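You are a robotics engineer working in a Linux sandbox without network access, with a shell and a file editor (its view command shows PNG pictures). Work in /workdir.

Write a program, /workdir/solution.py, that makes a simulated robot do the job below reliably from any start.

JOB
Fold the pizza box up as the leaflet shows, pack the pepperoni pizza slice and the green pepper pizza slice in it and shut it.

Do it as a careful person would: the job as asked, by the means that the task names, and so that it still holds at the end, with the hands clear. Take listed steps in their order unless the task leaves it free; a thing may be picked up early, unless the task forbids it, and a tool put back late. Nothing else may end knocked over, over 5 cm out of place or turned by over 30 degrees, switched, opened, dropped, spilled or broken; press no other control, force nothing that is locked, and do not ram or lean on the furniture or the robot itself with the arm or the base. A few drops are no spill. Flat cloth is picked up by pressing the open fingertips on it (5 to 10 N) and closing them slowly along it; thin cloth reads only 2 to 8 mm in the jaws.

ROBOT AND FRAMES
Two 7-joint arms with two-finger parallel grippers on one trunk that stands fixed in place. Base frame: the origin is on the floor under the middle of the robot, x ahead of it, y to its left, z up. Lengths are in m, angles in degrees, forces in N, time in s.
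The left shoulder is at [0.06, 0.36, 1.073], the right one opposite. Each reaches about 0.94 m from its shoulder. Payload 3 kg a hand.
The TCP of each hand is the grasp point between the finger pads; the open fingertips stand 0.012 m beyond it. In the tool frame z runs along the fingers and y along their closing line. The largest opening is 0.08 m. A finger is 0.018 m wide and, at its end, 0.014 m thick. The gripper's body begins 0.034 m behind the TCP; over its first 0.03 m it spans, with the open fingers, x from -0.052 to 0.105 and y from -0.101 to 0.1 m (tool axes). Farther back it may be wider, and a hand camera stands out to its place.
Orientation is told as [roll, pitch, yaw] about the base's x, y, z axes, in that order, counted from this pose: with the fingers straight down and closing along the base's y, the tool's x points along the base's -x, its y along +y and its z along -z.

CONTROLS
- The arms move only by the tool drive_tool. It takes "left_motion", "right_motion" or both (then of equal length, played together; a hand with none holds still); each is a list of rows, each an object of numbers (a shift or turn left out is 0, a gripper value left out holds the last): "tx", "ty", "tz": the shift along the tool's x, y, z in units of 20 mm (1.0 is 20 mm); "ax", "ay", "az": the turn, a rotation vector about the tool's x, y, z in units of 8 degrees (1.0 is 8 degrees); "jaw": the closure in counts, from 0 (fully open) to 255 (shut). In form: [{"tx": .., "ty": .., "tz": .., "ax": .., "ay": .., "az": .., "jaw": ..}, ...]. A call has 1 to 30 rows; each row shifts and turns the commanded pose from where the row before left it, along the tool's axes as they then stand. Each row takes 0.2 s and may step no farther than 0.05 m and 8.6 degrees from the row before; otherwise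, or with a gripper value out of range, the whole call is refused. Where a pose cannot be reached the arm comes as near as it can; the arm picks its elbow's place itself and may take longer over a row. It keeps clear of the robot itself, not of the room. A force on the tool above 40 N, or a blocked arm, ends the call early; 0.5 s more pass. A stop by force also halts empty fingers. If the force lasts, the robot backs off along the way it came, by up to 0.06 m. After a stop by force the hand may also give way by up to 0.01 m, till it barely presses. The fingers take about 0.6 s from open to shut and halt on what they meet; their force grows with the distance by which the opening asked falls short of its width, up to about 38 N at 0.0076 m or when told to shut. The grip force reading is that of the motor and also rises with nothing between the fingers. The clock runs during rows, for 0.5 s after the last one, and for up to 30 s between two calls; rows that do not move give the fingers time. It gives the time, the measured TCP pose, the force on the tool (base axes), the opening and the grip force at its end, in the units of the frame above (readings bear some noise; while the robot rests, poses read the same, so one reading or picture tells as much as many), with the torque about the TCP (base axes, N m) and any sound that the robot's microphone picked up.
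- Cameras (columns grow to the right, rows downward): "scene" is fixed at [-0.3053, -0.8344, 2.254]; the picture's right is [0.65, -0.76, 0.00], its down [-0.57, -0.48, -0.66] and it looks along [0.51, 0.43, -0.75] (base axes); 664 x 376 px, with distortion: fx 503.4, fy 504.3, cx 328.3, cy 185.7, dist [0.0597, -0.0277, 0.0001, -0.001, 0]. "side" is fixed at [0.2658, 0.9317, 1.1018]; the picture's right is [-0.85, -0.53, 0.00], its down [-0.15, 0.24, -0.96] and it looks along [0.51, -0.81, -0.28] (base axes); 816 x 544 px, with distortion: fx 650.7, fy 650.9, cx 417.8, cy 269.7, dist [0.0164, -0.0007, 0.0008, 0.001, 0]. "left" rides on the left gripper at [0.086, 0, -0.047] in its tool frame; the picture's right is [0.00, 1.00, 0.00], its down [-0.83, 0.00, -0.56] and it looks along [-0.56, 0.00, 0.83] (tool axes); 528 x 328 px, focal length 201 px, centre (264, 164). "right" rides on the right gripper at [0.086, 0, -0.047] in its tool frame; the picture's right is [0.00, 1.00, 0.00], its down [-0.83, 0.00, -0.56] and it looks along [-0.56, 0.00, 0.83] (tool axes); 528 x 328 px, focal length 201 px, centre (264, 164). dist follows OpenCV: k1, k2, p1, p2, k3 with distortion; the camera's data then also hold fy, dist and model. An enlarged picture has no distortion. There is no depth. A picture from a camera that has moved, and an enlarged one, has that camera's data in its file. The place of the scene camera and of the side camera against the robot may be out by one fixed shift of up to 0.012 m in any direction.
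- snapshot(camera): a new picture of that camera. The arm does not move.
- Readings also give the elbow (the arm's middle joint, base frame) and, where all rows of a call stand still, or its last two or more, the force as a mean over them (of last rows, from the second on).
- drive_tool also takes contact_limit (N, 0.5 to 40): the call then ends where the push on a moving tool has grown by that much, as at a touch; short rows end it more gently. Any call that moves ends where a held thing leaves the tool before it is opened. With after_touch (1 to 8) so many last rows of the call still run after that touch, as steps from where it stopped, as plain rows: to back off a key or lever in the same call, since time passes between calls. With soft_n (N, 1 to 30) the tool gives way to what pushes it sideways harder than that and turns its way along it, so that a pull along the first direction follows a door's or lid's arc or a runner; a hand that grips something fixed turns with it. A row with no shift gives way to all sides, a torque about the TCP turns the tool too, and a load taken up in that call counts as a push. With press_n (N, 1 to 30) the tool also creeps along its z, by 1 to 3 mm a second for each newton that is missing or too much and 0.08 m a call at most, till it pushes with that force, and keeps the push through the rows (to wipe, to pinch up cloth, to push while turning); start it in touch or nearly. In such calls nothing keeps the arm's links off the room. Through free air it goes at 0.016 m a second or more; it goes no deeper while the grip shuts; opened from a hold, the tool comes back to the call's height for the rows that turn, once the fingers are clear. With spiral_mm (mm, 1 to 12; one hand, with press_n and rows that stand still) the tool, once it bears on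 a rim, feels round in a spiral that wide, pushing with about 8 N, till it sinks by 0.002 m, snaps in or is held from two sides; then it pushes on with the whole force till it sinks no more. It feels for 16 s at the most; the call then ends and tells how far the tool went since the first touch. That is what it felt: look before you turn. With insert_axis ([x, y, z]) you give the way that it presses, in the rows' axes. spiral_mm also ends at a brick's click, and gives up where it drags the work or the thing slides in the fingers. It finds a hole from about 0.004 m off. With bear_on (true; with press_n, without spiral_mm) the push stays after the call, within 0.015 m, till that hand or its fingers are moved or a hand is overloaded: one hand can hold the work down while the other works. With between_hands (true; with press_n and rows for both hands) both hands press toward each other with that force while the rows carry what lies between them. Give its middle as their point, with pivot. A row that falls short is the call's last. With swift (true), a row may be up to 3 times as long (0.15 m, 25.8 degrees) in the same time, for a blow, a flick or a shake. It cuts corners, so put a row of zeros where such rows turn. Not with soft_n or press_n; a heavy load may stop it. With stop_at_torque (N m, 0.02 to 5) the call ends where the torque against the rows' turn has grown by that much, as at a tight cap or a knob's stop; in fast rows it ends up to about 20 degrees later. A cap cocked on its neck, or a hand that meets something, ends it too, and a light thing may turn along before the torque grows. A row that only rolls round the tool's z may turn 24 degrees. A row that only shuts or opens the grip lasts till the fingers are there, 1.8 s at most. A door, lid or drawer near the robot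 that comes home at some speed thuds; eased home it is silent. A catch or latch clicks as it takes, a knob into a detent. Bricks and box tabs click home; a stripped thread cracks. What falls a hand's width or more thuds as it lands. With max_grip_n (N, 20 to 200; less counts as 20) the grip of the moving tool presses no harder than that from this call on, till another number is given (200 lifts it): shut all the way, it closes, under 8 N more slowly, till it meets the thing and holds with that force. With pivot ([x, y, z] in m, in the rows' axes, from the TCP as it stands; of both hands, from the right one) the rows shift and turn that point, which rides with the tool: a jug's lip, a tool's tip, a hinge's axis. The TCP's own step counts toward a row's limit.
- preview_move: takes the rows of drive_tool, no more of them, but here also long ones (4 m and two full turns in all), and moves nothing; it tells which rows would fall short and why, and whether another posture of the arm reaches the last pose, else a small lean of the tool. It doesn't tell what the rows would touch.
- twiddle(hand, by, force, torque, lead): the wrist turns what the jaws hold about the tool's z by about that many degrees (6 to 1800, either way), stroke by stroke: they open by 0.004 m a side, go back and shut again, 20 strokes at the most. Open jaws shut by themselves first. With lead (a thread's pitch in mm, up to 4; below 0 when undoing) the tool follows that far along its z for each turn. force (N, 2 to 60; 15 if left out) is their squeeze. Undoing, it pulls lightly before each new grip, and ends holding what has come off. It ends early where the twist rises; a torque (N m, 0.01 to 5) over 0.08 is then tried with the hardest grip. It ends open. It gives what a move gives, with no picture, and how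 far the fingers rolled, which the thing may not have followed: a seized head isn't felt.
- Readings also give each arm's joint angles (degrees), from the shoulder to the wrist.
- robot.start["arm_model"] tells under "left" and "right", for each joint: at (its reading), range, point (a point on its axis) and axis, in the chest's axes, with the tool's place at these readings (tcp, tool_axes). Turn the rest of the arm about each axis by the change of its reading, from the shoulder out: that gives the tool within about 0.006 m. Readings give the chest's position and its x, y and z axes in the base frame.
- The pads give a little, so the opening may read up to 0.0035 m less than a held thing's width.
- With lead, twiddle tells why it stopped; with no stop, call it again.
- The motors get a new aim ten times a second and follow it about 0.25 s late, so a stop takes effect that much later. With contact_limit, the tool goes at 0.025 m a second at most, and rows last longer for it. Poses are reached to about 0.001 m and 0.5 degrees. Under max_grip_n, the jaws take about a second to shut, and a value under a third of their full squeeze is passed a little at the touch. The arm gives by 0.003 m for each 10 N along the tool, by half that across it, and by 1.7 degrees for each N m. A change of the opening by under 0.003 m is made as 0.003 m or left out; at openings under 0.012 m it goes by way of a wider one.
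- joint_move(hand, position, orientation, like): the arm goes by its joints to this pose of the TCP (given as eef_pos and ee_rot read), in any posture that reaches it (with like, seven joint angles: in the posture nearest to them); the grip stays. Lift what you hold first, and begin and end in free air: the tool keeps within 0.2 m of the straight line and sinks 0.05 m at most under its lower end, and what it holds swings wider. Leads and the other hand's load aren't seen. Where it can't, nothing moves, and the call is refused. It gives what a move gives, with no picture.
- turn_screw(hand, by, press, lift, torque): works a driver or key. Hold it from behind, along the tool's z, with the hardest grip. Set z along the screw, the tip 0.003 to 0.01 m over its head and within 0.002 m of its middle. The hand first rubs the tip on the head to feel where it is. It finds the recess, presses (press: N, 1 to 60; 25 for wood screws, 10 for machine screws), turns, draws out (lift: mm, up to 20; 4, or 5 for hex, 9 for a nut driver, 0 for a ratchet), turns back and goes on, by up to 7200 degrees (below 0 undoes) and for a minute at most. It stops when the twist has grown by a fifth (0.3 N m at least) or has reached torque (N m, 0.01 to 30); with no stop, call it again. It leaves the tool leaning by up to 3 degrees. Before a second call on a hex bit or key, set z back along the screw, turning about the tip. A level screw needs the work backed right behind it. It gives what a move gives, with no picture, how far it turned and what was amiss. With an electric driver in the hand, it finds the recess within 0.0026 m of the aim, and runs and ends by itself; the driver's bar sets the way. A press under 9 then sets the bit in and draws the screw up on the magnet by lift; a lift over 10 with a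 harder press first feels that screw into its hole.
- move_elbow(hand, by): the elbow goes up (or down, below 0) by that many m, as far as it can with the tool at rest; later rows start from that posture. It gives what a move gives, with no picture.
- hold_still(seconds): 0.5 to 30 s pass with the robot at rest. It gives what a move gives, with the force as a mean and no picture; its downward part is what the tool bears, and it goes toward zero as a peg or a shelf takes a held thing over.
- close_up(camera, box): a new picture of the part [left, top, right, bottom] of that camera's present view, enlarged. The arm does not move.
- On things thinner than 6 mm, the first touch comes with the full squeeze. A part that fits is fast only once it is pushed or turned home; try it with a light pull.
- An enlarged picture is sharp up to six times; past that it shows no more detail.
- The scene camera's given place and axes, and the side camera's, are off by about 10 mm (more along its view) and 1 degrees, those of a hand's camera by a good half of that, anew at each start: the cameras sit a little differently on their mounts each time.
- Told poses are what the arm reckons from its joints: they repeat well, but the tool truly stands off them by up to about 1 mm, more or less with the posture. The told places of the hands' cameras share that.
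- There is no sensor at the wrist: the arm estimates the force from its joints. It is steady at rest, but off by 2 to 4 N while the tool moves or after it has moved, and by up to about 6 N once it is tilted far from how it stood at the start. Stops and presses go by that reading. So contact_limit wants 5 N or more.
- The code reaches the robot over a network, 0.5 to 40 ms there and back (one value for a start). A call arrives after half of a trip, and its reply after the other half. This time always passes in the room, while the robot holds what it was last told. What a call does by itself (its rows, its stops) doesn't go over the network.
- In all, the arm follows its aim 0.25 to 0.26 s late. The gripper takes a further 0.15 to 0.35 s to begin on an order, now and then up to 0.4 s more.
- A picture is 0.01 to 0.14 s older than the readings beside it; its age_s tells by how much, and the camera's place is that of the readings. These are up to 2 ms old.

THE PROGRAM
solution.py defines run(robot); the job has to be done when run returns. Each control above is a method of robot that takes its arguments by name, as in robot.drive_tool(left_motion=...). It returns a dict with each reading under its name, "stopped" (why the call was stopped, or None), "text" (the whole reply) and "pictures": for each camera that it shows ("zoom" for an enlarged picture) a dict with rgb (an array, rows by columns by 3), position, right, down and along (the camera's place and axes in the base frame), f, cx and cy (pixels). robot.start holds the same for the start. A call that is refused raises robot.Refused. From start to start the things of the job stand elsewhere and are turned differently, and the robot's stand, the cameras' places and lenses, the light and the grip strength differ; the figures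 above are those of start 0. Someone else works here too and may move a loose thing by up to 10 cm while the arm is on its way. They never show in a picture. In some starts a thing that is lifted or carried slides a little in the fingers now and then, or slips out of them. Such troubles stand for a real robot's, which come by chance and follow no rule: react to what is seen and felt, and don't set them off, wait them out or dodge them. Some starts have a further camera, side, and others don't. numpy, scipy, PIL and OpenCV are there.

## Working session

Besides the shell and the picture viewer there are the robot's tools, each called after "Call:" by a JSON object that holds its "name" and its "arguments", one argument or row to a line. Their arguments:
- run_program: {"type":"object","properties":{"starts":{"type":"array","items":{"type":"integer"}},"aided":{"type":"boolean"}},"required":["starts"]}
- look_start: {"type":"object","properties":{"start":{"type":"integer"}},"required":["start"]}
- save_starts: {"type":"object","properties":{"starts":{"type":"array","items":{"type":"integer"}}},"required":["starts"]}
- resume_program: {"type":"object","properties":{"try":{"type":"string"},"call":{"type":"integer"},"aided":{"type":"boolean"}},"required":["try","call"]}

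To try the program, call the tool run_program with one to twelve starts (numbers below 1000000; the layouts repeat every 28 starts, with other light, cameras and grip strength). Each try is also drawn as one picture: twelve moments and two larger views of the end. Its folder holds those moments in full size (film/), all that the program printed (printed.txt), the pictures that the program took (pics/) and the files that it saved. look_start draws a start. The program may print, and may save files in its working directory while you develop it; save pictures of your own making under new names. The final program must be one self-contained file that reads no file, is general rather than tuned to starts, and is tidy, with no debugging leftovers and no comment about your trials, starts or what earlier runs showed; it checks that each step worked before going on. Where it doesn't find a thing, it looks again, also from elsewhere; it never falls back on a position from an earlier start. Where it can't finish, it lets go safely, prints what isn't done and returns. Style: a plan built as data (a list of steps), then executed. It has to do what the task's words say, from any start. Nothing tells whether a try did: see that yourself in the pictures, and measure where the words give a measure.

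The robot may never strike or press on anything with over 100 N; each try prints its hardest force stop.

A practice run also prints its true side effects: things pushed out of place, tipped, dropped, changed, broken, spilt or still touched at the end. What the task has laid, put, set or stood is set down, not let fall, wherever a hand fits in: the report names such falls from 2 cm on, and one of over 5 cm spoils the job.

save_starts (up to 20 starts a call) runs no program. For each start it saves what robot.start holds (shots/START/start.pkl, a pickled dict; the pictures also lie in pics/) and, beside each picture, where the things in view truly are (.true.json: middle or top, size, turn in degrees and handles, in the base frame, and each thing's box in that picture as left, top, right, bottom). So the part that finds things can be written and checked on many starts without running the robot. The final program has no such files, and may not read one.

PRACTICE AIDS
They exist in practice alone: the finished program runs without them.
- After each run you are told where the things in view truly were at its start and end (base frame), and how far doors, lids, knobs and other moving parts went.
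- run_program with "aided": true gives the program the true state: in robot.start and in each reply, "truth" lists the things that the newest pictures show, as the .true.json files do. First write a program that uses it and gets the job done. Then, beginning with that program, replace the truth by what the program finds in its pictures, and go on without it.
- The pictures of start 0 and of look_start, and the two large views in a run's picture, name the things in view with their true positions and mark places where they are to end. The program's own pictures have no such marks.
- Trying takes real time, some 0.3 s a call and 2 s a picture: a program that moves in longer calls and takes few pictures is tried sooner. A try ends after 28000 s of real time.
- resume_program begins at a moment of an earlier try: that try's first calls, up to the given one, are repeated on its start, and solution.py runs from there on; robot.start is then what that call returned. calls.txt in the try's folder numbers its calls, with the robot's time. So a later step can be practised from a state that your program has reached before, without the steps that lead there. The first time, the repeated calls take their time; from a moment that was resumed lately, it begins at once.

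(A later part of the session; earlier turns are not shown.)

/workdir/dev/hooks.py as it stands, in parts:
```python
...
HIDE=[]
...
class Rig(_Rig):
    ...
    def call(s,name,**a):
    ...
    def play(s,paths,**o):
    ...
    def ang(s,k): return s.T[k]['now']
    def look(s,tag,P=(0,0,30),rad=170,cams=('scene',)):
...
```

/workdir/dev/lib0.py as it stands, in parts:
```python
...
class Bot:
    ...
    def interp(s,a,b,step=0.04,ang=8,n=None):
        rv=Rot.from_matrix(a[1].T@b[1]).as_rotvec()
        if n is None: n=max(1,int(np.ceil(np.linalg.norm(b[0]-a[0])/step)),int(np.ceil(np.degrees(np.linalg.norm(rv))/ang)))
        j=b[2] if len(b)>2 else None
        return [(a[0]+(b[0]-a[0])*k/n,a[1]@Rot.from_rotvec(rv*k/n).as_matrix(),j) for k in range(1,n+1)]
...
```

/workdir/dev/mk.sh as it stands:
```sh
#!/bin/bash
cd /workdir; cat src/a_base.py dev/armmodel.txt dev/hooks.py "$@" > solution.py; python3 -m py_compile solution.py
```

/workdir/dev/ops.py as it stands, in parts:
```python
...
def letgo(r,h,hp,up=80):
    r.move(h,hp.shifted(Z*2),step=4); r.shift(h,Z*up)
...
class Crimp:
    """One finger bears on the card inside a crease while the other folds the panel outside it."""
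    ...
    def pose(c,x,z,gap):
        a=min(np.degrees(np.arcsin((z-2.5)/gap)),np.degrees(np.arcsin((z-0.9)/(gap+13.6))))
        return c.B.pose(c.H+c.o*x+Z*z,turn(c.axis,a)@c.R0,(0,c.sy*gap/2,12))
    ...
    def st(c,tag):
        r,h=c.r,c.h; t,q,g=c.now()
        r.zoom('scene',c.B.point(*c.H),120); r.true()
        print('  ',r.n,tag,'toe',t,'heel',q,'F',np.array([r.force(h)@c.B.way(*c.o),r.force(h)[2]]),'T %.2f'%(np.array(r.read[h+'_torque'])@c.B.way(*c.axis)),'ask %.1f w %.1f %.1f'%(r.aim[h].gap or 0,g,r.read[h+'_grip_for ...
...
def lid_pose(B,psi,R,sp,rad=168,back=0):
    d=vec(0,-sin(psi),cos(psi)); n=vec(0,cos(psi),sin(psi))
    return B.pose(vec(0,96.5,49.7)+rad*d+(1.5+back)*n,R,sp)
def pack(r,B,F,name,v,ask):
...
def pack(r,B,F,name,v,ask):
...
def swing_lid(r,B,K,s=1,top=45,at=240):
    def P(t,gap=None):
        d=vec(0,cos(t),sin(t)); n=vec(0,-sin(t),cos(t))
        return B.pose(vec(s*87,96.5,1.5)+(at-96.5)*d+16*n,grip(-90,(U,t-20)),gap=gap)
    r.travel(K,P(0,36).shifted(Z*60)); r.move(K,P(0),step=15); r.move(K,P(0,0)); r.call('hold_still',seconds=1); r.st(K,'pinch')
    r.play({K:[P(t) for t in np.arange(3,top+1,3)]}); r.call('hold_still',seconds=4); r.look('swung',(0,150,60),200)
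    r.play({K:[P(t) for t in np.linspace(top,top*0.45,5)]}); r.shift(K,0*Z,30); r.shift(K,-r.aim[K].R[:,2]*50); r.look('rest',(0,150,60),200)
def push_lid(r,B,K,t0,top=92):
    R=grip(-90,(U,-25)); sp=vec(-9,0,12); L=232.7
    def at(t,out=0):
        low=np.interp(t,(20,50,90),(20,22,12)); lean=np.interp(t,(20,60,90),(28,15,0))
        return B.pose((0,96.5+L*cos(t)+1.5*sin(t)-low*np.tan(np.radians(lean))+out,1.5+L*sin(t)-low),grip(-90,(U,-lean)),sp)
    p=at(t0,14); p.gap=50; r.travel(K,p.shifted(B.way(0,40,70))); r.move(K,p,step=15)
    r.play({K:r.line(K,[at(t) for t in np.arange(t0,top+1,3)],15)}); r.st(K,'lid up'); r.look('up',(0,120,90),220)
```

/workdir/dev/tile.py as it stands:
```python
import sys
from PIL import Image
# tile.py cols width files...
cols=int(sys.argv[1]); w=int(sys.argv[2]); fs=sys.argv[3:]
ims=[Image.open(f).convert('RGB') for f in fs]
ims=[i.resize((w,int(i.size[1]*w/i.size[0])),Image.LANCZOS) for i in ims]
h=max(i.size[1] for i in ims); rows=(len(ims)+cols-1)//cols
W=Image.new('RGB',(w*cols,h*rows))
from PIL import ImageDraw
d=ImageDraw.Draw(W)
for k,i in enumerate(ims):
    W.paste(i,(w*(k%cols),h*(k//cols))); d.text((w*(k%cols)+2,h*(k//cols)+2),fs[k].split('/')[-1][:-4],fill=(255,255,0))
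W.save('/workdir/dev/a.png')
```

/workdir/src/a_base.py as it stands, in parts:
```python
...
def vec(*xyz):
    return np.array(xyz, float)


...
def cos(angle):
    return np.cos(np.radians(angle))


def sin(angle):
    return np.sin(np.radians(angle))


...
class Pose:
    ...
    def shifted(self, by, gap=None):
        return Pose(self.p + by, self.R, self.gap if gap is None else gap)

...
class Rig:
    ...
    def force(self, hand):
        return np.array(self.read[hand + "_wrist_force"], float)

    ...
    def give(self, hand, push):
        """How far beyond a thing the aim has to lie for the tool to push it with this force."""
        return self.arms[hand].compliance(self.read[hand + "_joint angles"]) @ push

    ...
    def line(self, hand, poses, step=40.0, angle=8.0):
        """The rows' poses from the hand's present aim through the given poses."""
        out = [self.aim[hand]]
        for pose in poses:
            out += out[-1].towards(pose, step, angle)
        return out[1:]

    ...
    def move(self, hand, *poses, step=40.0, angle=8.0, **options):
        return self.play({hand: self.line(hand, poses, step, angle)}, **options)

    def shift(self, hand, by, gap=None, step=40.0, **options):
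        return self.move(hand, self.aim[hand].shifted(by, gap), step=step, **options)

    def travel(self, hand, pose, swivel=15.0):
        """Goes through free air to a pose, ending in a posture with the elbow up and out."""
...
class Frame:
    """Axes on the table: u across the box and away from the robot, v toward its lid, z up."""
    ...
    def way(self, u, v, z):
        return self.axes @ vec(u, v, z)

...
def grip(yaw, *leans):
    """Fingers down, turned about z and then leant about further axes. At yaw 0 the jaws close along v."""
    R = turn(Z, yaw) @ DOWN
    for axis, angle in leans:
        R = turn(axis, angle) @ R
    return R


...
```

View /workdir/dev/a.png

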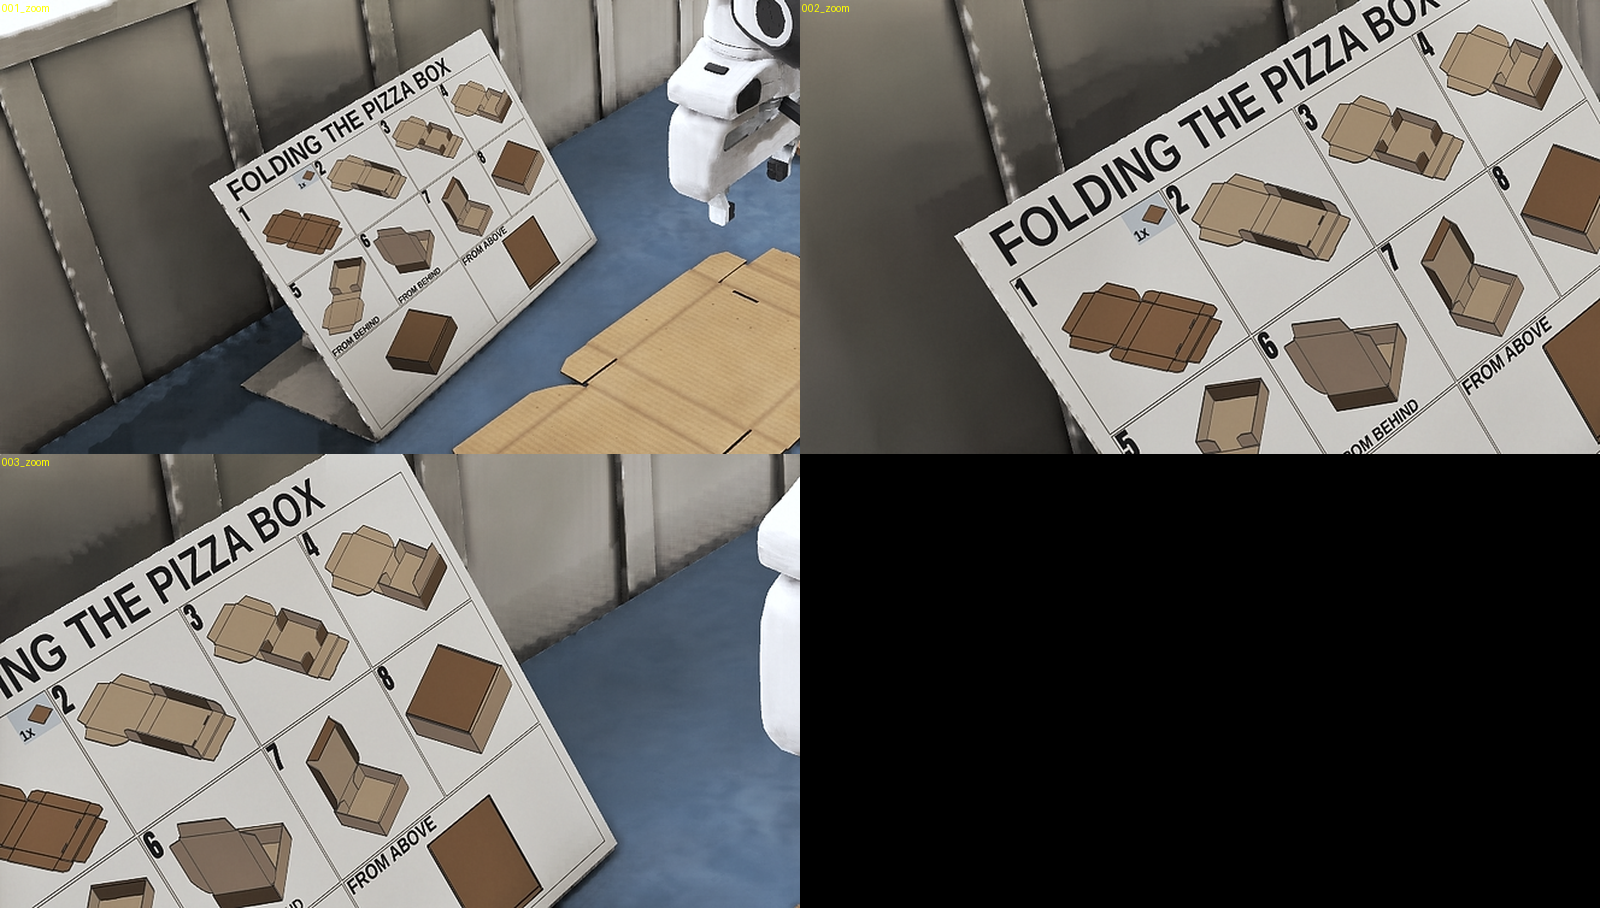

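```bash
cd /workdir && sed -n 440,462p runs/048_start1/calls.txt | cut -c1-150; cat > dev/e19.py <<'EOF'
HIDE[:]=["front ear","front wall","inner","top"]
def run(robot):
    r=Rig(robot); r.B=Frame((638.6,83.2,740),-3.2); B=r.B; K,F='left','right'
    r.move(F,r.pose(F)); r.shift(F,0*Z,30); r.shift(F,Z*50); r.shift(F,B.way(0,-150,50))
    R=grip(-90,(U,60))
    r.travel(F,B.pose((0,-130,70),R,gap=50)); r.move(F,B.pose((0,-103,24),R),step=10); r.st(F,'block')
    B=r.look('free',(0,30,90),200,('scene',))
    R=grip(-90); sp=vec(-9,0,12)
    rad=lambda p: np.interp(p,(0,45,90),(170,140,135))
    for a,b in((3,20),(20,35),(35,45),(45,55),(55,65),(65,72),(72,78),(78,84),(84,90)):
        ok=r.move(K,*[lid_pose(B,p,R,sp,rad(p)) for p in np.linspace(a,b,6)],step=8); r.st(K,b); r.st(F,b); B=r.look('c%d'%b,(0,30,60),170,('scene',))
        if not ok: break
    r.call('hold_still',seconds=10); r.look('held',(0,30,60),170,('side','scene'))
    for k in range(3):
        r.shift(K,Z*12,step=3); r.look('free',(0,30,60),170,('scene',))
    r.shift(K,B.way(0,50,130)); r.call('hold_still',seconds=5);r.look('free',(0,30,60),170,('side','scene'))
EOF
dev/mk.sh dev/ops.py dev/e19.py
```

```text
440 605.6 s close_up
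441 607.3 s drive_tool
442 608.4 s drive_tool
443 609.5 s drive_tool
444 609.5 s close_up
445 611.6 s joint_move
446 612.7 s drive_tool
447 615.1 s drive_tool
448 621.3 s drive_tool
449 621.3 s close_up
450 629.9 s hold_still
451 630.7 s drive_tool
452 631.6 s drive_tool
453 632.5 s drive_tool
454 633.8 s drive_tool
455 633.9 s snapshot
456 633.9 s close_up
457 637.1 s drive_tool
458 637.1 s close_up
459 640.9 s drive_tool
460 640.9 s close_up
461 644.5 s drive_tool
462 644.6 s close_up
```

Call:
{"name": "resume_program", "arguments": {
  "try": "runs/048_start1",
  "call": 450,
  "aided": true
}}

```text
start 1: the program ran to its end; ended at 674 s after 31 calls; force stops 1, the hardest at 42 N; side effects: none; picture: runs/049_start1/film.png
truly, at the start (base frame, m): pizza box middle [0.642, 0.087, 0.741], turned -3.0 degrees; pepperoni pizza slice middle [0.618, -0.292, 0.761], turned -115.0 degrees; pizza box inside top [0.642, 0.088, 0.743], turned -3.0 degrees; green pepper pizza slice middle [0.759, -0.367, 0.761], turned -120.0 degrees; pizza box left back ear middle [0.532, 0.212, 0.741], turned to 0.0 degrees (shut 90.0, open 0.0); pizza box back wall middle [0.648, 0.207, 0.741], turned to -0.0 degrees (shut 90.0, open 0.0); pizza box left side middle [0.526, 0.092, 0.741], turned to 0.0 degrees (shut 90.0, open 0.0); pizza box left lid wing middle [0.548, 0.331, 0.741], turned to 0.0 degrees (shut 90.0, open 0.0); pizza box lid middle [0.653, 0.323, 0.741], turned to 0.0 degrees (shut 90.0, open 0.0); pizza box right back ear middle [0.763, 0.201, 0.741], turned to 0.0 degrees (shut 90.0, open 0.0); pizza box right side middle [0.757, 0.081, 0.741], turned to 0.0 degrees (shut 90.0, open 0.0); pizza box left front ear middle [0.521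, -0.03, 0.741], turned to -0.0 degrees (shut 90.0, open 0.0); serving board middle [0.688, -0.329, 0.746], turned -118.0 degrees; pizza box front wall middle [0.636, -0.034, 0.741], turned to -0.0 degrees (shut 90.0, open 0.0); pizza box wall top middle [0.635, -0.061, 0.741], turned to -0.0 degrees (shut 90.0, open 0.0); pizza box right lid wing middle [0.759, 0.321, 0.741], turned to 0.0 degrees (shut 90.0, open 0.0)
truly, at the end (base frame, m): pizza box middle [0.641, 0.073, 0.741], turned -3.0 degrees; pepperoni pizza slice middle [0.642, 0.044, 0.752], turned -94.0 degrees; pizza box inside top [0.642, 0.074, 0.743], turned -3.0 degrees; green pepper pizza slice middle [0.761, -0.363, 0.761], turned -120.0 degrees; pizza box front wall middle [0.636, -0.024, 0.766], turned to 89.5 degrees (shut 90.0, open 0.0); pizza box inner wall middle [0.636, -0.017, 0.767], turned to 99.7 degrees (shut 90.0, open 0.0); pizza box wall top middle [0.636, -0.021, 0.79], turned to 79.3 degrees (shut 90.0, open 0.0); pizza box right side middle [0.733, 0.067, 0.766], turned to 88.7 degrees (shut 90.0, open 0.0); pizza box left side middle [0.549, 0.078, 0.766], turned to 88.5 degrees (shut 90.0, open 0.0); pizza box lid flap middle [0.655, 0.294, 0.93], turned to 97.3 degrees (shut 90.0, open 0.0); pizza box right back ear middle [0.712, 0.164, 0.766], turned to 85.9 degrees (shut 90.0, open 0.0); pizza box left back ear middle [0.582, 0.172, 0.766], turned to 85.1 degrees (shut 90.0, open 0.0); pizza box back wall middle [0.648, 0.188, 0.756], turned to 37.2 degrees (shut 90.0, open 0.0); pizza box right lid wing middle [0.739, 0.241, 0.859], turned to 89.6 degrees (shut 90.0, open 0.0); pizza box lid middle [0.653, 0.259, 0.846], turned to 18.0 degrees (shut 90.0, open 0.0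); pizza box left lid wing middle [0.56, 0.252, 0.859], turned to 73.7 degrees (shut 90.0, open 0.0)
truly, parts that move: pizza box left back ear turns from 90 (shut) to 0 (open) degrees: 0 at the start, 0 to 89.2 on the way, 85.1 at the end; pizza box back wall turns from 90 (shut) to 0 (open) degrees: -0 at the start, -0 to 90.8 on the way, 37.2 at the end; pizza box left side turns from 90 (shut) to 0 (open) degrees: 0 at the start, 0 to 90.8 on the way, 88.5 at the end; pizza box left lid wing turns from 90 (shut) to 0 (open) degrees: 0 at the start, 0 to 77.7 on the way, 73.7 at the end; pizza box lid turns from 90 (shut) to 0 (open) degrees: 0 at the start, -1.8 to 41.9 on the way, 18 at the end; pizza box right back ear turns from 90 (shut) to 0 (open) degrees: 0 at the start, 0 to 97.6 on the way, 85.9 at the end; pizza box right side turns from 90 (shut) to 0 (open) degrees: 0 at the start, 0 to 88.7 on the way, 88.7 at the end; pizza box left front ear turns from 90 (shut) to 0 (open) degrees: -0 at the start, -0 to 90.4 on the way, 89.9 at the end
```

```bash
cd /workdir && cat runs/049_start1/log.txt; python3 dev/tile.py 3 520 runs/049_start1/v*.png
```

```text
  7 block r tip [  -0.6 -103.4   23.7] err [-0.5 -0.4 -0.3] F [2.4 3.2 0.1] w 49.5 0.1 cl (276, 204)
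LOOK 9 free [638.4  83.2] -3.2 t 0 0.741 bwall=84 Lbear=89? Llidwing=78 Lside=90 lid=8 lidflap=97 Rbear=89 Rlidwing=90 Rside=89
  10 20 l tip [  0.5  53.9 196.9] err [ 0.5  0.6 -0.5] F [0.3 0.9 0. ] w 49.9 0.0 cl (217, 147)
  10 20 r tip [  -0.2 -103.8   24. ] err [-0.3 -0.8  0. ] F [2.4 2.3 0.4] w 49.5 0.1 cl (217, 147)
LOOK 11 c20 [638.6  82.2] -3.2 t 0 0.742 bwall=90 Lbear=89? Llidwing=78 Lside=90 lid=19 lidflap=97 Rbear=90 Rlidwing=90 Rside=89
  12 35 l tip [ -0.1  23.4 170.1] err [-0.1  0.7 -0.6] F [-0.4  1.2 -0.1] w 49.9 0.1 cl (178, 106)
  12 35 r tip [  -0.5 -102.8   24.1] err [-0.4 -0.8  0.1] F [2.6 2.6 0.4] w 49.5 0.0 cl (178, 106)
LOOK 13 c35 [638.4  82.2] -3.2 t 0 0.741 bwall=90 Lbear=89? Llidwing=78 Lside=90 lid=34 lidflap=97 Rbear=90 Rlidwing=90 Rside=89
  14 45 l tip [  0.6  11.  151. ] err [0.7 3.4 1.2] F [-0.7  4.5  5.4] w 49.9 0.1 cl (160, 83)
  14 45 r tip [   0.3 -104.1   24. ] err [ 0.1 -2.1  0. ] F [ 2.6  0.  -0.4] w 49.5 0.0 cl (160, 83)
LOOK 15 c45 [638.6  81.8] -3.2 t 2 0.745 bwall=91 Lbear=89? Llidwing=76 Lside=89 lid=42 lidflap=97 Rbear=91 Rlidwing=90 Rside=89
STOP 16 stopped in row 6 (left hand): the force on the tool passed its limit at 42 N (the readings are from after the stop); the commanded pose is now the measured one
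  16 55 l tip [  5.2   5.7 147. ] err [0. 0. 0.] F [-0.4  4.2  4. ] w 49.9 0.0 cl (160, 82)
  16 55 r tip [   3.3 -112.9   24. ] err [0. 0. 0.] F [ 2.5 -1.1 -0.6] w 49.5 0.0 cl (160, 82)
LOOK 17 c55 [641.8  71.4] -3.5 t 0 0.742 bwall=91 Lbear=89? Llidwing=74 Lside=88 lid=42 lidflap=97 Rbear=98 Rlidwing=90 Rside=89
LOOK 21 held [641.4  71.2] -3.4 t 0 0.742 bwall=91 Lbear=89? Llidwing=74 Lside=88 lid=42 lidflap=97 Rbear=98 Rlidwing=90 Rside=89
LOOK 23 free [641.4  72.6] -3.3 t 0 0.741 bwall=90 Lbear=89? Llidwing=74 Lside=88 lid=40 lidflap=97 Rbear=90 Rlidwing=90 Rside=89
LOOK 25 free [641.4  72.6] -3.3 t 0 0.741 bwall=90 Lbear=89? Llidwing=74 Lside=88 lid=38 lidflap=97 Rbear=90 Rlidwing=90 Rside=89
LOOK 27 free [641.4  72.6] -3.3 t 0 0.741 bwall=90 Lbear=89? Llidwing=74 Lside=88 lid=35 lidflap=97 Rbear=90 Rlidwing=90 Rside=89
LOOK 31 free [641.4  72.6] -3.3 t 0 0.741 bwall=37 Lbear=85 Llidwing=74? Lside=88 lid=18 lidflap=97 Rbear=86 Rlidwing=90 Rside=89
```

View /workdir/dev/a.png

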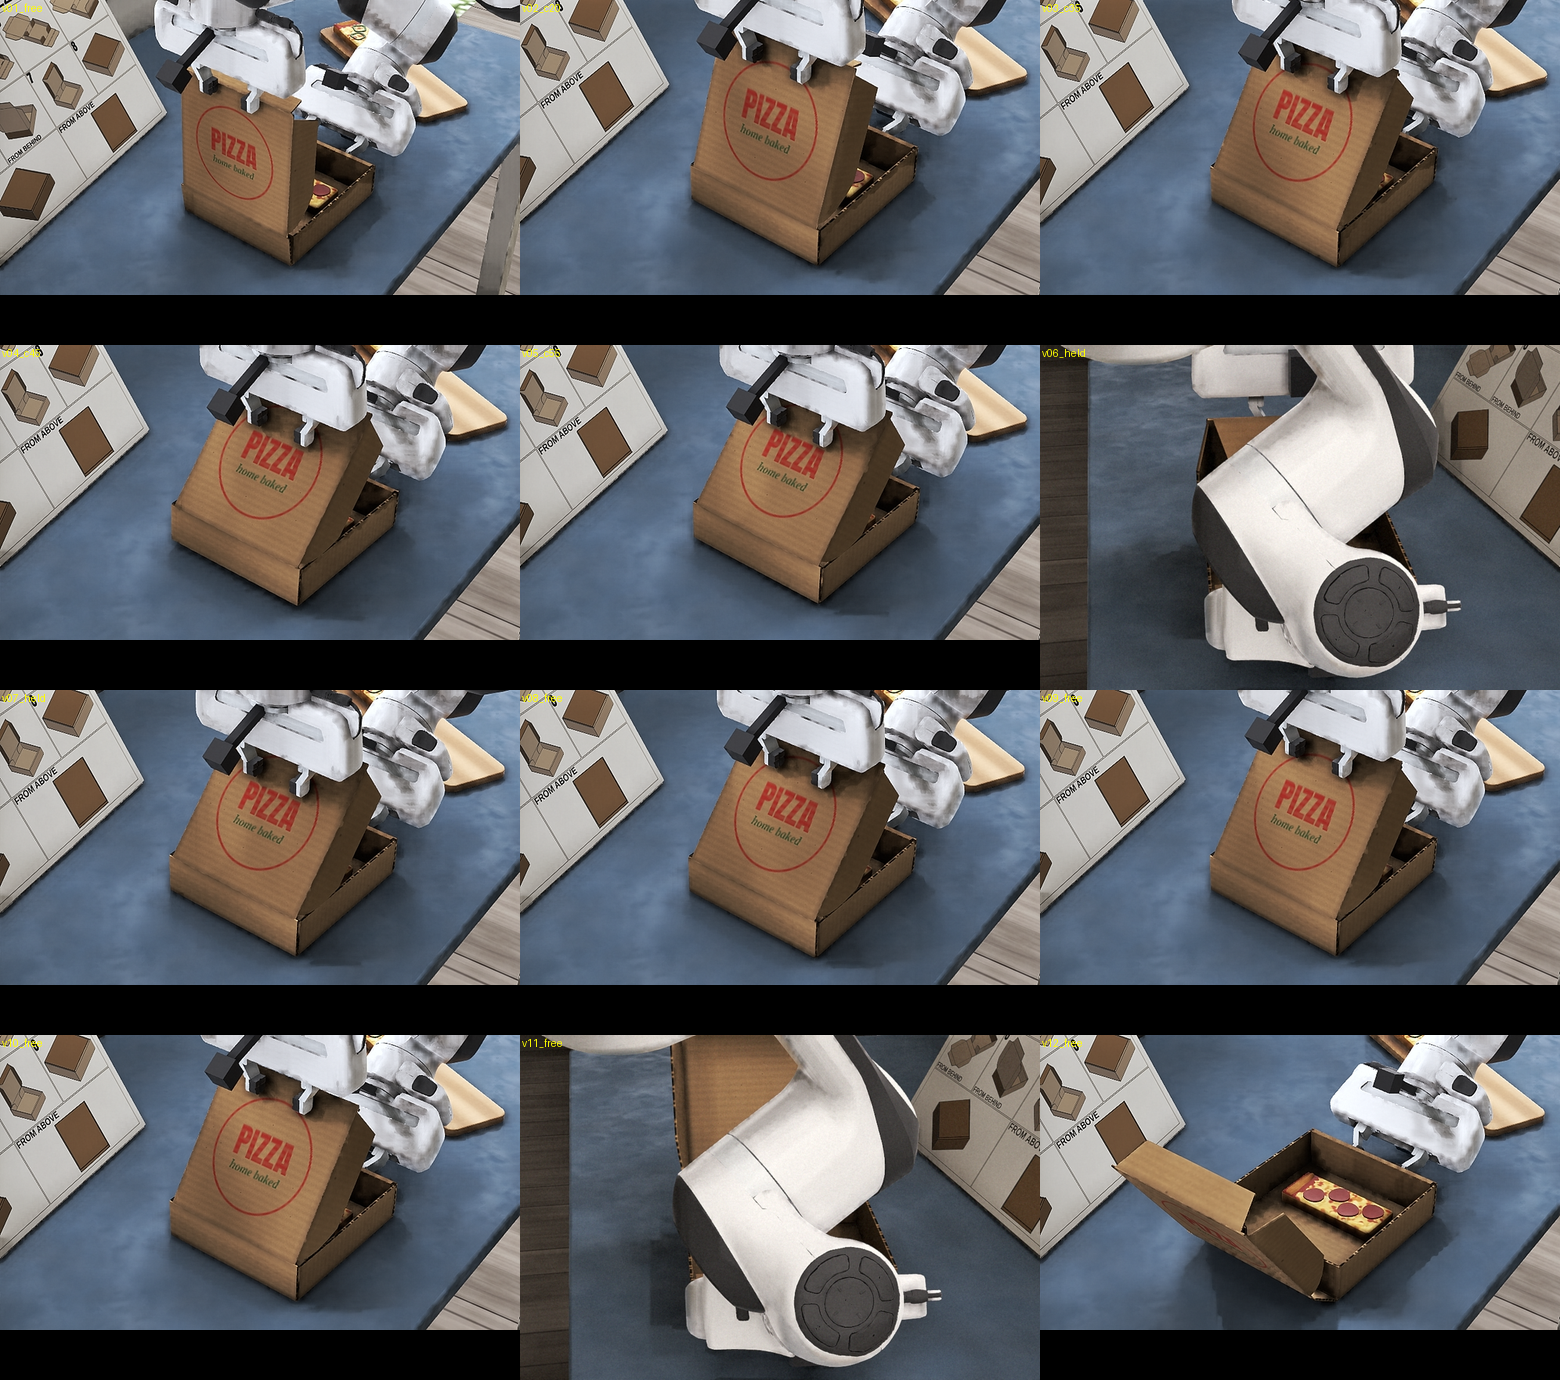

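```bash
cd /workdir && cat dev/e17.py; tail -30 runs/045_start1/log.txt; sed -n 370,380p runs/045_start1/calls.txt; cat runs/046_start1/log.txt runs/047_start1/log.txt | cut -c1-200
```

```text
HIDE[:]=["ear","side","front wall","inner","top"]
def run(robot):
    r=Rig(robot); r.B=Frame((640,86,740),-3); B=r.look('s'); K,F='left','right'
    hp=hold(r,F,B,(0,60,3),grip(180,(U,22)),10,25,110); r.st(F)
    crimp(r,r.B,K,(-87,240,0),(-1,0,0),-90,37.6,140,8,'left lid wing')
    crimp(r,r.B,K,(87,240,0),(1,0,0),-90,37.6,155,8,'right lid wing')
    crimp(r,r.B,K,(0,327.7,0),(0,1,0),0,39.3,160,8,'lid flap',where=(0,300,20))
    r.shift(K,B.way(0,70,30))
    r.look('end',(0,200,20),200,cams=('scene','side'))
   85 t37 toe [31.8 23.7] heel [-40.1   4.3] F [ 9.5 24.5] T -0.73 ask 68.8 w 74.5 10.3 36.3 [-0.4 -0. ]
   87 t42 toe [29.  26.9] heel [-40.1   5. ] F [ 9.3 25. ] T -0.61 ask 66.7 w 72.5 12.0 42.4 [-0.4 -0.2]
   89 t47 toe [26.6 29.1] heel [-39.1   5.5] F [ 8.5 23.7] T -0.46 ask 65.3 w 69.8 8.7 46.7 [-0.4 -0.2]
   91 t52 toe [17.6 26.4] heel [-36.9   5.1] F [ 3.4 22.9] T -0.64 ask 61.8 w 58.5 0.1 20.6 [-0.4 -0. ]
   93 t57 toe [12.7 27.3] heel [-36.9   5.6] F [-2.  22.1] T -0.67 ask 56.5 w 54.2 0.1 20.6 [-0.4 -0. ]
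LOOK 98 mid [640.   86.4] -3.5 t 0 0.741 Llidwing=78 Rlidwing=21
   101 over toe [-25.6  15.5] heel [-105.6   14.5] F [-0.4  7.1] T 0.27 ask 0.0 w 80.0 0.0 149.5 [-0.4 -0. ]
LOOK 103 over [639.6  86.4] -2.7 t 0 0.741 Llidwing=78 Rlidwing=152
LOOK 106 rest [639.6  86.4] -2.7 t 0 0.741 Llidwing=78 Rlidwing=90
   114 seat toe [41.9  0.2] heel [-38.1   2.4] F [ 0.5 14.1] T -0.20 ask 0.0 w 80.0 0.1 0.2 [0.2 0. ]
   116 grab toe [39.6  0.1] heel [-38.    2.3] F [ 0.7 13.8] T -0.26 ask 76.4 w 77.6 1.6 0.2 [0.2 0. ]
   118 t2 toe [39.   0.2] heel [-37.8   2.2] F [ 2.9 21. ] T -0.66 ask 73.0 w 76.8 8.5 0.2 [0.2 0. ]
   120 t3 toe [39.   0.3] heel [-37.7   2.1] F [ 3.1 23.3] T -0.84 ask 72.0 w 76.8 8.1 0.4 [0.2 0. ]
   122 t6 toe [38.9  2.9] heel [-37.5   2.3] F [ 3.4 22.7] T -0.93 ask 71.0 w 76.4 12.3 4.1 [0.2 0. ]
   124 t12 toe [38.7  6.2] heel [-37.6   2.2] F [ 2.9 22.7] T -1.20 ask 70.7 w 76.4 11.2 9.2 [0.2 0. ]
   126 t17 toe [38.   9.6] heel [-37.6   2.3] F [ 2.6 22.6] T -1.32 ask 70.3 w 76.0 10.2 14.1 [0.2 0. ]
   128 t22 toe [37.2 12.4] heel [-37.4   2.8] F [ 3.9 23.5] T -1.22 ask 69.5 w 75.3 9.7 18.1 [0.2 0. ]
   130 t27 toe [35.7 16.6] heel [-37.2   3.1] F [ 4.8 24. ] T -0.94 ask 68.0 w 74.1 12.3 24.7 [0.2 0. ]
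   132 t32 toe [34.  19.6] heel [-36.7   3.6] F [ 5.  23.9] T -0.94 ask 67.1 w 72.5 12.3 29.3 [0.2 0. ]
   134 t37 toe [32.7 22.4] heel [-35.4   3.8] F [ 4.7 26. ] T -0.77 ask 65.8 w 70.6 9.8 34.2 [0.2 0. ]
   136 t42 toe [30.4 25.6] heel [-34.2   4.8] F [ 5.5 24.1] T -0.62 ask 62.9 w 67.9 10.4 39.6 [0.2 0. ]
   138 t47 toe [27.6 28.4] heel [-33.    5.7] F [ 5.3 24.2] T -0.54 ask 59.8 w 64.7 10.9 45.0 [0.2 0. ]
   140 t52 toe [25.1 30.9] heel [-30.5   6.4] F [ 7.8 28. ] T -0.45 ask 56.7 w 60.8 8.3 50.4 [0.2 0. ]
   142 t57 toe [21.8 33.1] heel [-28.6   7.4] F [ 5.6 26.1] T -0.11 ask 51.9 w 56.6 10.8 56.2 [0.2 0. ]
LOOK 147 mid [639.8  86.4] -2.9 t 0 0.741 Llidwing=78 lidflap=28 Rlidwing=90
CLEAR 149 (98, 5)
   150 over toe [-26.5  10.9] heel [-106.5   10.7] F [3.9 2.4] T 0.22 ask 0.0 w 80.0 1.1 162.0 [ 0.  -0.2]
LOOK 152 over [639.8  86.2] -3.0 t 0 0.741 Llidwing=78 lidflap=164 Rlidwing=90
LOOK 155 rest [639.8  86.2] -3.0 t 0 0.741 Llidwing=78 lidflap=98 Rlidwing=90
LOOK 159 end [639.8  86.2] -3.0 t 0 0.741 Llidwing=78 lidflap=98 Rlidwing=90
370 514.8 s drive_tool
371 514.8 s close_up
372 515.8 s drive_tool
373 515.9 s close_up
374 516.0 s snapshot
375 516.0 s close_up
LOOK 2 s [639.8  86.2] -3.0 t 0 0.741 Lbear=85 Llidwing=78 Lside=90 lidflap=98 Rbear=86 Rlidwing=90 Rside=89
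  10  r tip [ 1.   7.3 23. ] err [ 3.4  1.5 12.3] F [ 0.3  3.9 17.7] w 10.1 0.1 cl (231, 177)
  13 push l tip [  1.1 338.9   1.7] err [1.1 4.  2.6] F [-0.7  7.2  7.9] w 49.9 0.3 cl (246, 198)
  14 12 l tip [  0.5 329.3  44.5] err [ 0.7 -0.4 -0.6] F [ 0.2 -0.3 -0.7] w 49.9 0.0 cl (238, 193)
LOOK 15 lid [637.6  83.6] -2.7 t 0 0.742 Lbear=85 Llidwing=78 Lside=90 lidflap=98 Rbear=86 Rlidwing=90 Rside=90
  16 30 l tip [  4.4 306.  103. ] err [ 1.1  0.2 -0.6] F [ 0.3 -0.3 -1.3] w 49.9 0.0 cl (226, 177)
LOOK 17 lid [637.4  83.6] -2.7 t 0 0.742 Lbear=85 Llidwing=78 Lside=90 lidflap=98 Rbear=86 Rlidwing=90 Rside=90
  18 60 l tip [  4.  222.3 184.3] err [ 0.6 -0.  -0.6] F [-0.9 -0.1 -0.9] w 49.9 0.2 cl (192, 128)
LOOK 19 lid [637.4  83.4] -2.7 t 0 0.742 Lbear=85 Llidwing=78 Lside=90 lidflap=98 Rbear=86 Rlidwing=90 Rside=90
  20 93 l tip [  3.7  97.5 215.4] err [ 0.9 -0.  -0.3] F [-0.1  0.2  0. ] w 49.9 0.1 cl (103, 46)
LOOK 21 lid [637.2  83.4] -2.9 t 0 0.742 Lbear=85 Llidwing=78 Lside=90 lidflap=98 Rbear=86 Rlidwing=90 Rside=90
LOOK 24 held [637.2  83.4] -2.9 t 0 0.742 Lbear=85 Llidwing=78 Lside=90 lidflap=98 Rbear=86 Rlidwing=90 Rside=90
CLEAR 26 (83, 4)
  30 30 l tip [  4.3  25.5 193.5] err [ 1.8 -0.1 -0.6] F [-0.2  1.1  0. ] w 49.9 0.2 cl (128, 71)
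LOOK 31 c30 [637.8  86.2] -3.0 t 0 0.742 Lbear=85 Llidwing=78 Lside=90 lidflap=97? Rbear=85 Rlidwing=90 Rside=90
  32 45 l tip [  3.8 -12.3 167.1] err [ 1.8  0.  -0.6] F [0.3 1.4 0.5] w 49.9 0.0 cl (88, 40)
LOOK 33 c45 [637.8  86.2] -3.0 t 0 0.742 Lbear=85 Llidwing=78 Lside=90 lidflap=97? Rbear=85 Rlidwing=90 Rside=90
  34 55 l tip [  3.9 -31.4 145.3] err [ 1.9 -0.1 -0.2] F [0.1 0.7 0.3] w 49.9 0.0 cl (65, 12)
LOOK 35 c55 [637.8  86.2] -3.0 t 0 0.742 Lbear=85 Llidwing=78 Lside=90 lidflap=97? Rbear=85 Rlidwing=90 Rside=90
CLEAR 36 (46, -5)
  36 65 l tip [  4.2 -45.9 119.5] err [ 2.2  0.3 -0.7] F [0.9 0.  0.5] w 49.9 0.1 cl (46, -5)
LOOK 37 c65 [637.8  86.2] -3.0 t 0 0.742 Lbear=85 Llidwing=78 Lside=90 lidflap=97? Rbear=85 Rlidwing=90 Rside=90
CLEAR 38 (31, -7)
  38 72 l tip [  3.8 -53.6 100.5] err [ 1.8  0.3 -0.7] F [ 0.  -0.7  0.1] w 49.9 0.1 cl (31, -7)
LOOK 39 c72 [637.8  86.2] -3.0 t 0 0.742 Lbear=85 Llidwing=78 Lside=90 lidflap=97? Rbear=85 Rlidwing=90 Rside=90
CLEAR 40 (20, -9)
  40 78 l tip [  3.2 -59.3  83.9] err [ 1.2 -0.7 -0.4] F [-0.4  0.9  0.3] w 49.9 0.0 cl (20, -9)
LOOK 41 c78 [637.8  86.2] -3.0 t 0 0.742 Lbear=85 Llidwing=78 Lside=90 lidflap=97? Rbear=85 Rlidwing=90 Rside=90
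CLEAR 42 (20, -9)
  42 84 l tip [  5.  -59.4  77.8] err [ 2.9  2.1 10.9] F [-8.5  9.6 23.9] w 49.9 0.0 cl (20, -9)
LOOK 43 c84 [637.8  86.2] -3.0 t 0 0.742 Lbear=85 Llidwing=78 Lside=90 lidflap=97? Rbear=85 Rlidwing=90 Rside=90
STOP 44 stopped in row 4 (left hand): the force on the tool passed its limit at 46 N (the readings are from after the stop) (hand on the other arm); the commanded pose is now the measured one
CLEAR 44 (17, -10)
  44 91 l tip [  6.1 -60.3  77.3] err [0. 0. 0.] F [-1.5  0.5  2.1] w 49.9 0.1 cl (17, -10)
LOOK 45 c91 [637.8  86.2] -3.0 t 0 0.742 Lbear=85 Llidwing=78 Lside=90 lidflap=97? Rbear=85 Rlidwing=90 Rside=90
LOOK 48 held [637.8  86.2] -3.0 t 0 0.742 Lbear=85 Llidwing=78 Lside=90 lidflap=97? Rbear=85 Rlidwing=90 Rside=90
CLEAR 49 (24, -7)
LOOK 50 free [637.8  86.2] -3.0 t 0 0.742 Lbear=85 Llidwing=78 Lside=90 lidflap=97? Rbear=85 Rlidwing=90 Rside=90
CLEAR 51 (30, -9)
LOOK 52 free [637.8  86.2] -3.0 t 0 0.742 Lbear=85 Llidwing=78 Lside=90 lidflap=97? Rbear=85 Rlidwing=90 Rside=90
CLEAR 53 (35, -3)
LOOK 54 free [637.8  86.2] -3.0 t 0 0.742 Lbear=85 Llidwing=78 Lside=90 lidflap=97? Rbear=85 Rlidwing=90 Rside=90
SHORT 55 left hand out of reach, approached as far as the arm can: row 2 (row 2: the arm would meet the other arm; short by 0.019 m and 0.0 degrees)
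LOOK 2 s [639.8  86.2] -3.0 t 0 0.741 Lbear=85 Llidwing=78 Lside=90 lidflap=98 Rbear=86 Rlidwing=90 Rside=89
  11 ask 64.0 r tip [ 0.  -0.   3.8] err [ 0.   0.  -0.6] F [-2.5  0.   0. ] w 64.4 0.1 cl (545, 538)
  13 ask 60.0 r tip [ 0.  -0.   3.8] err [ 0.   0.  -0.6] F [-2.5  0.  -0.1] w 60.1 0.1 cl (545, 538)
  15 ask 56.5 r tip [ 0.  -0.   3.8] err [ 0.   0.  -0.6] F [-2.7  0.1  0. ] w 56.2 0.1 cl (545, 538)
  17 ask 53.0 r tip [ 0. -0.  4.] err [ 0.   0.  -0.4] F [-2.6 -0.2  0.7] w 52.3 2.4 cl (544, 537)
{'name': 'pepperoni pizza slice', 'centre': [0.618, -0.292, 0.79], 'size': [0.054, 0.13, 0.018], 'yaw': -115.0, 'tilt': 0, 'foot_top_z': [0.781, 0.799], 'n': 19}
  20 up r tip [-0.2  0.4 33.5] err [-0.2  0.5 -0.9] F [-2.9 -0.9 -1.3] w 52.3 2.9 cl (537, 537)
  24 down r tip [  0.5 -30.    8.5] err [ 0.5 -0.   1.2] F [0.8 0.2 4.4] w 52.3 3.2 cl (232, 196)
LOOK 27 packed [637.6  84.4] -2.7 t 0 0.741 Lbear=85 Llidwing=78 Lside=90 lidflap=98 Rbear=86 Rlidwing=90 Rside=89
{'name': 'pepperoni pizza slice', 'centre': [0.638, 0.056, 0.752], 'size': [0.054, 0.13, 0.018], 'yaw': -93.0, 'tilt': 0, 'foot_top_z': [0.743, 0.761], 'n': 27}
  34 ask 64.0 r tip [0.3 0.3 3.5] err [ 0.2 -0.4 -0.5] F [-1.6  0.5 -0.1] w 64.0 0.0 cl (590, 605)
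  36 ask 59.0 r tip [0.2 0.3 3.5] err [ 0.2 -0.5 -0.5] F [-1.6  0.4  0. ] w 59.3 0.0 cl (590, 605)
  38 ask 55.0 r tip [0.2 0.3 3.5] err [ 0.2 -0.5 -0.5] F [-1.6  0.5 -0.1] w 55.0 0.1 cl (590, 605)
  40 ask 51.0 r tip [0.2 0.3 3.8] err [ 0.1 -0.4 -0.2] F [-1.6  0.4  0.7] w 51.1 2.9 cl (590, 605)
STOP 41 stopped in row 1 (right hand): the held thing left the tool; the commanded pose is now the measured one
{'name': 'green pepper pizza slice', 'centre': [0.759, -0.367, 0.765], 'size': [0.054, 0.13, 0.018], 'yaw': -120.0, 'tilt': 0, 'foot_top_z': [0.756, 0.774], 'n': 42}
  43 up r tip [0.2 0.3 7.8] err [ 0.1  0.  -0.4] F [-2.4 -0.3  0. ] w 51.5 4.2 cl (590, 605)
STOP 44 stopped in row 2 (right hand): the held thing left the tool; the commanded pose is now the measured one
STOP 45 stopped in row 7 (right hand): the held thing left the tool; the commanded pose is now the measured one
STOP 46 stopped in row 30 (right hand): the force on the tool passed its limit at 44 N (the readings are from after the stop); the commanded pose is now the measured one
STOP 47 stopped in row 13 (right hand): the force on the tool passed its limit at 43 N (the readings are from after the stop); the commanded pose is now the measured one
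  47 down r tip [17.2 32.4 45.9] err [0. 0. 0.] F [1.  2.5 1.2] w 51.1 0.0 cl (190, 141)
LOOK 50 packed [594.4 253.2] 3.2 t 0 0.741 Lbear=85 Llidwing=78 Lside=90 lidflap=97 Rbear=85 Rlidwing=90 Rside=89
{'name': 'green pepper pizza slice', 'centre': [0.661, 0.034, 0.749], 'size': [0.054, 0.13, 0.018], 'yaw': -97.0, 'tilt': 0, 'foot_top_z': [0.74, 0.758], 'n': 50}
LOOK 54 end [594.4 253.2] 3.2 t 0 0.741 Lbear=85 Llidwing=78 Lside=90 lidflap=97 Rbear=85 Rlidwing=90 Rside=89
```

```bash
cd /workdir && cat >> dev/ops.py <<'EOF'
def overfold(r,B,h,H,o,yaw,L,top,wait,key,where=(0,230,20)):
    c=Crimp(r,B,h,H,o,yaw,key); th0=r.ang(key)
    o=vec(*o); rr=0.72*L
    def at(t,push=0):
        if t<90: x,z=L*cos(t)+1.5*sin(t),min(5+max(0,L*(sin(t)-sin(20))),rr+1.5)
        else: x,z=rr*cos(t)+1.5*sin(t),1.5+rr*sin(t)-1.5*cos(t)
        return B.pose(c.H+o*x+Z*z,c.R0,(0,c.sy*40,12)).shifted(r.give(h,push*B.way(*(Z*cos(t)-o*sin(t)))))
    r.travel(h,at(th0).shifted(B.way(*o)*6+Z*50,80))
    r.move(h,at(th0).shifted(B.way(*o)*6),step=8)
    r.play({h:r.line(h,[at(t,6) for t in np.linspace(th0+4,top,int((top-th0)/6))],8)}); c.st('over')
    r.call('hold_still',seconds=wait); r.look('over',where,120)
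    r.play({h:r.line(h,[at(t) for t in np.linspace(top-5,0.6*top-18,10)],8)}); r.shift(h,Z*50); r.look('rest',where,120)
def shut_lid(r,B,K,F):
    r.move(F,r.pose(F)); r.shift(F,0*Z,30); r.shift(F,Z*50); r.shift(F,B.way(0,-150,50))
    R=grip(-90,(U,60))
    r.travel(F,B.pose((0,-130,70),R,gap=50)); r.move(F,B.pose((0,-103,24),R),step=10); r.st(F,'block')
    B=r.look('free',(0,30,90),200,('scene',))
    R=grip(-90); sp=vec(-9,0,12)
    rad=lambda p: np.interp(p,(0,45,90),(170,140,135))
    for a,b in((3,35),(35,45),(45,55),(55,65),(65,72),(72,78),(78,84),(84,90)):
        ok=r.move(K,*[lid_pose(B,p,R,sp,rad(p)) for p in np.linspace(a,b,6)],step=8); r.st(K,b); r.st(F,b); B=r.look('c%d'%b,(0,30,60),170,('scene',))
        if not ok or np.linalg.norm(r.force(K))>14: break
    r.call('hold_still',seconds=10); r.look('held',(0,30,60),170,('scene',))
    for k in range(3):
        r.shift(K,Z*12,step=3); r.look('free',(0,30,60),170,('scene',))
    r.shift(K,B.way(0,50,130)); r.call('hold_still',seconds=5);r.look('free',(0,30,60),170,('scene',))
EOF
cat > dev/e20.py <<'EOF'
HIDE[:]=["front ear","front wall","inner","top"]
def run(robot):
    r=Rig(robot); r.B=Frame((640,86,740),-3); B=r.look('s'); K,F='left','right'
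    overfold(r,B,K,(-87,240,0),(-1,0,0),-90,37.6,153,8,'left lid wing')
    r.shift(K,B.way(0,70,30))
    letgo(r,F,r.pose(F),100)
    pack(r,r.B,F,'pepperoni pizza slice',-30,(64,60,56.5,53))
    pack(r,r.B,F,'green pepper pizza slice',45,(64,60,56.5,53))
    B=r.B; R=grip(90,(U,15))
    r.travel(F,B.pose((-91,-30,110),R,gap=30)); r.move(F,B.pose((-91.5,-30,28),R),step=15)
    r.shift(F,0*Z,0); r.call('hold_still',seconds=1); r.shift(F,r.give(F,-8*Z),step=2); r.st(F,'press')
    swing_lid(r,r.look('held'),K)
    push_lid(r,r.B,K,r.ang('back wall')+r.ang('lid')*0.8); r.call('hold_still',seconds=8)
    shut_lid(r,r.B,K,F)
EOF
dev/mk.sh dev/ops.py dev/e20.py
```

```text
(no output)
```

Call:
{"name": "resume_program", "arguments": {
  "try": "runs/045_start1",
  "call": 375,
  "aided": true
}}

```text
start 1: the program ran to its end; ended at 701 s after 117 calls; force stops 0; side effects: none; picture: runs/050_start1/film.png
truly, at the start (base frame, m): pizza box middle [0.642, 0.087, 0.741], turned -3.0 degrees; pepperoni pizza slice middle [0.618, -0.292, 0.761], turned -115.0 degrees; pizza box inside top [0.642, 0.088, 0.743], turned -3.0 degrees; green pepper pizza slice middle [0.759, -0.367, 0.761], turned -120.0 degrees; pizza box left back ear middle [0.532, 0.212, 0.741], turned to 0.0 degrees (shut 90.0, open 0.0); pizza box back wall middle [0.648, 0.207, 0.741], turned to -0.0 degrees (shut 90.0, open 0.0); pizza box left side middle [0.526, 0.092, 0.741], turned to 0.0 degrees (shut 90.0, open 0.0); pizza box left lid wing middle [0.548, 0.331, 0.741], turned to 0.0 degrees (shut 90.0, open 0.0); pizza box lid middle [0.653, 0.323, 0.741], turned to 0.0 degrees (shut 90.0, open 0.0); pizza box right back ear middle [0.763, 0.201, 0.741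], turned to 0.0 degrees (shut 90.0, open 0.0); pizza box right side middle [0.757, 0.081, 0.741], turned to 0.0 degrees (shut 90.0, open 0.0); pizza box left front ear middle [0.521, -0.03, 0.741], turned to -0.0 degrees (shut 90.0, open 0.0); serving board middle [0.688, -0.329, 0.746], turned -118.0 degrees; pizza box front wall middle [0.636, -0.034, 0.741], turned to -0.0 degrees (shut 90.0, open 0.0); pizza box wall top middle [0.635, -0.061, 0.741], turned to -0.0 degrees (shut 90.0, open 0.0); pizza box right lid wing middle [0.759, 0.321, 0.741], turned to 0.0 degrees (shut 90.0, open 0.0)
truly, at the end (base frame, m): pizza box middle [0.639, 0.084, 0.741], turned -3.0 degrees; pepperoni pizza slice middle [0.639, 0.055, 0.752], turned -93.0 degrees; pizza box inside top [0.639, 0.086, 0.743], turned -3.0 degrees; green pepper pizza slice middle [0.642, 0.128, 0.752], turned -93.0 degrees; pizza box front wall middle [0.634, -0.013, 0.766], turned to 89.5 degrees (shut 90.0, open 0.0); pizza box inner wall middle [0.634, -0.005, 0.767], turned to 99.0 degrees (shut 90.0, open 0.0); pizza box wall top middle [0.634, -0.009, 0.79], turned to 80.0 degrees (shut 90.0, open 0.0); pizza box lid flap middle [0.642, 0.14, 0.947], turned to 97.3 degrees (shut 90.0, open 0.0); pizza box lid middle [0.644, 0.184, 0.867], turned to 55.0 degrees (shut 90.0, open 0.0); pizza box right side middle [0.731, 0.079, 0.766], turned to 89.1 degrees (shut 90.0, open 0.0); pizza box left side middle [0.547, 0.089, 0.766], turned to 89.6 degrees (shut 90.0, open 0.0); pizza box left lid wing middle [0.557, 0.17, 0.865], turned to 91.5 degrees (shut 90.0, open 0.0); pizza box right lid wing middle [0.73, 0.161, 0.865], turned to 89.6 degrees (shut 90.0, open 0.0); pizza box right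 back ear middle [0.709, 0.176, 0.766], turned to 86.4 degrees (shut 90.0, open 0.0); pizza box left back ear middle [0.579, 0.182, 0.766], turned to 86.8 degrees (shut 90.0, open 0.0); pizza box back wall middle [0.645, 0.196, 0.76], turned to 51.7 degrees (shut 90.0, open 0.0)
truly, parts that move: pizza box left back ear turns from 90 (shut) to 0 (open) degrees: 0 at the start, 0 to 90 on the way, 86.8 at the end; pizza box back wall turns from 90 (shut) to 0 (open) degrees: -0 at the start, -0 to 90.5 on the way, 51.7 at the end; pizza box left side turns from 90 (shut) to 0 (open) degrees: 0 at the start, 0 to 90.6 on the way, 89.6 at the end; pizza box left lid wing turns from 90 (shut) to 0 (open) degrees: 0 at the start, 0 to 153.9 on the way, 91.5 at the end; pizza box lid turns from 90 (shut) to 0 (open) degrees: 0 at the start, -1.8 to 89.2 on the way, 55 at the end; pizza box right back ear turns from 90 (shut) to 0 (open) degrees: 0 at the start, 0 to 90 on the way, 86.4 at the end; pizza box right side turns from 90 (shut) to 0 (open) degrees: 0 at the start, 0 to 89.1 on the way, 89.1 at the end; pizza box left front ear turns from 90 (shut) to 0 (open) degrees: -0 at the start, -0 to -0 on the way, -0 at the end
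```

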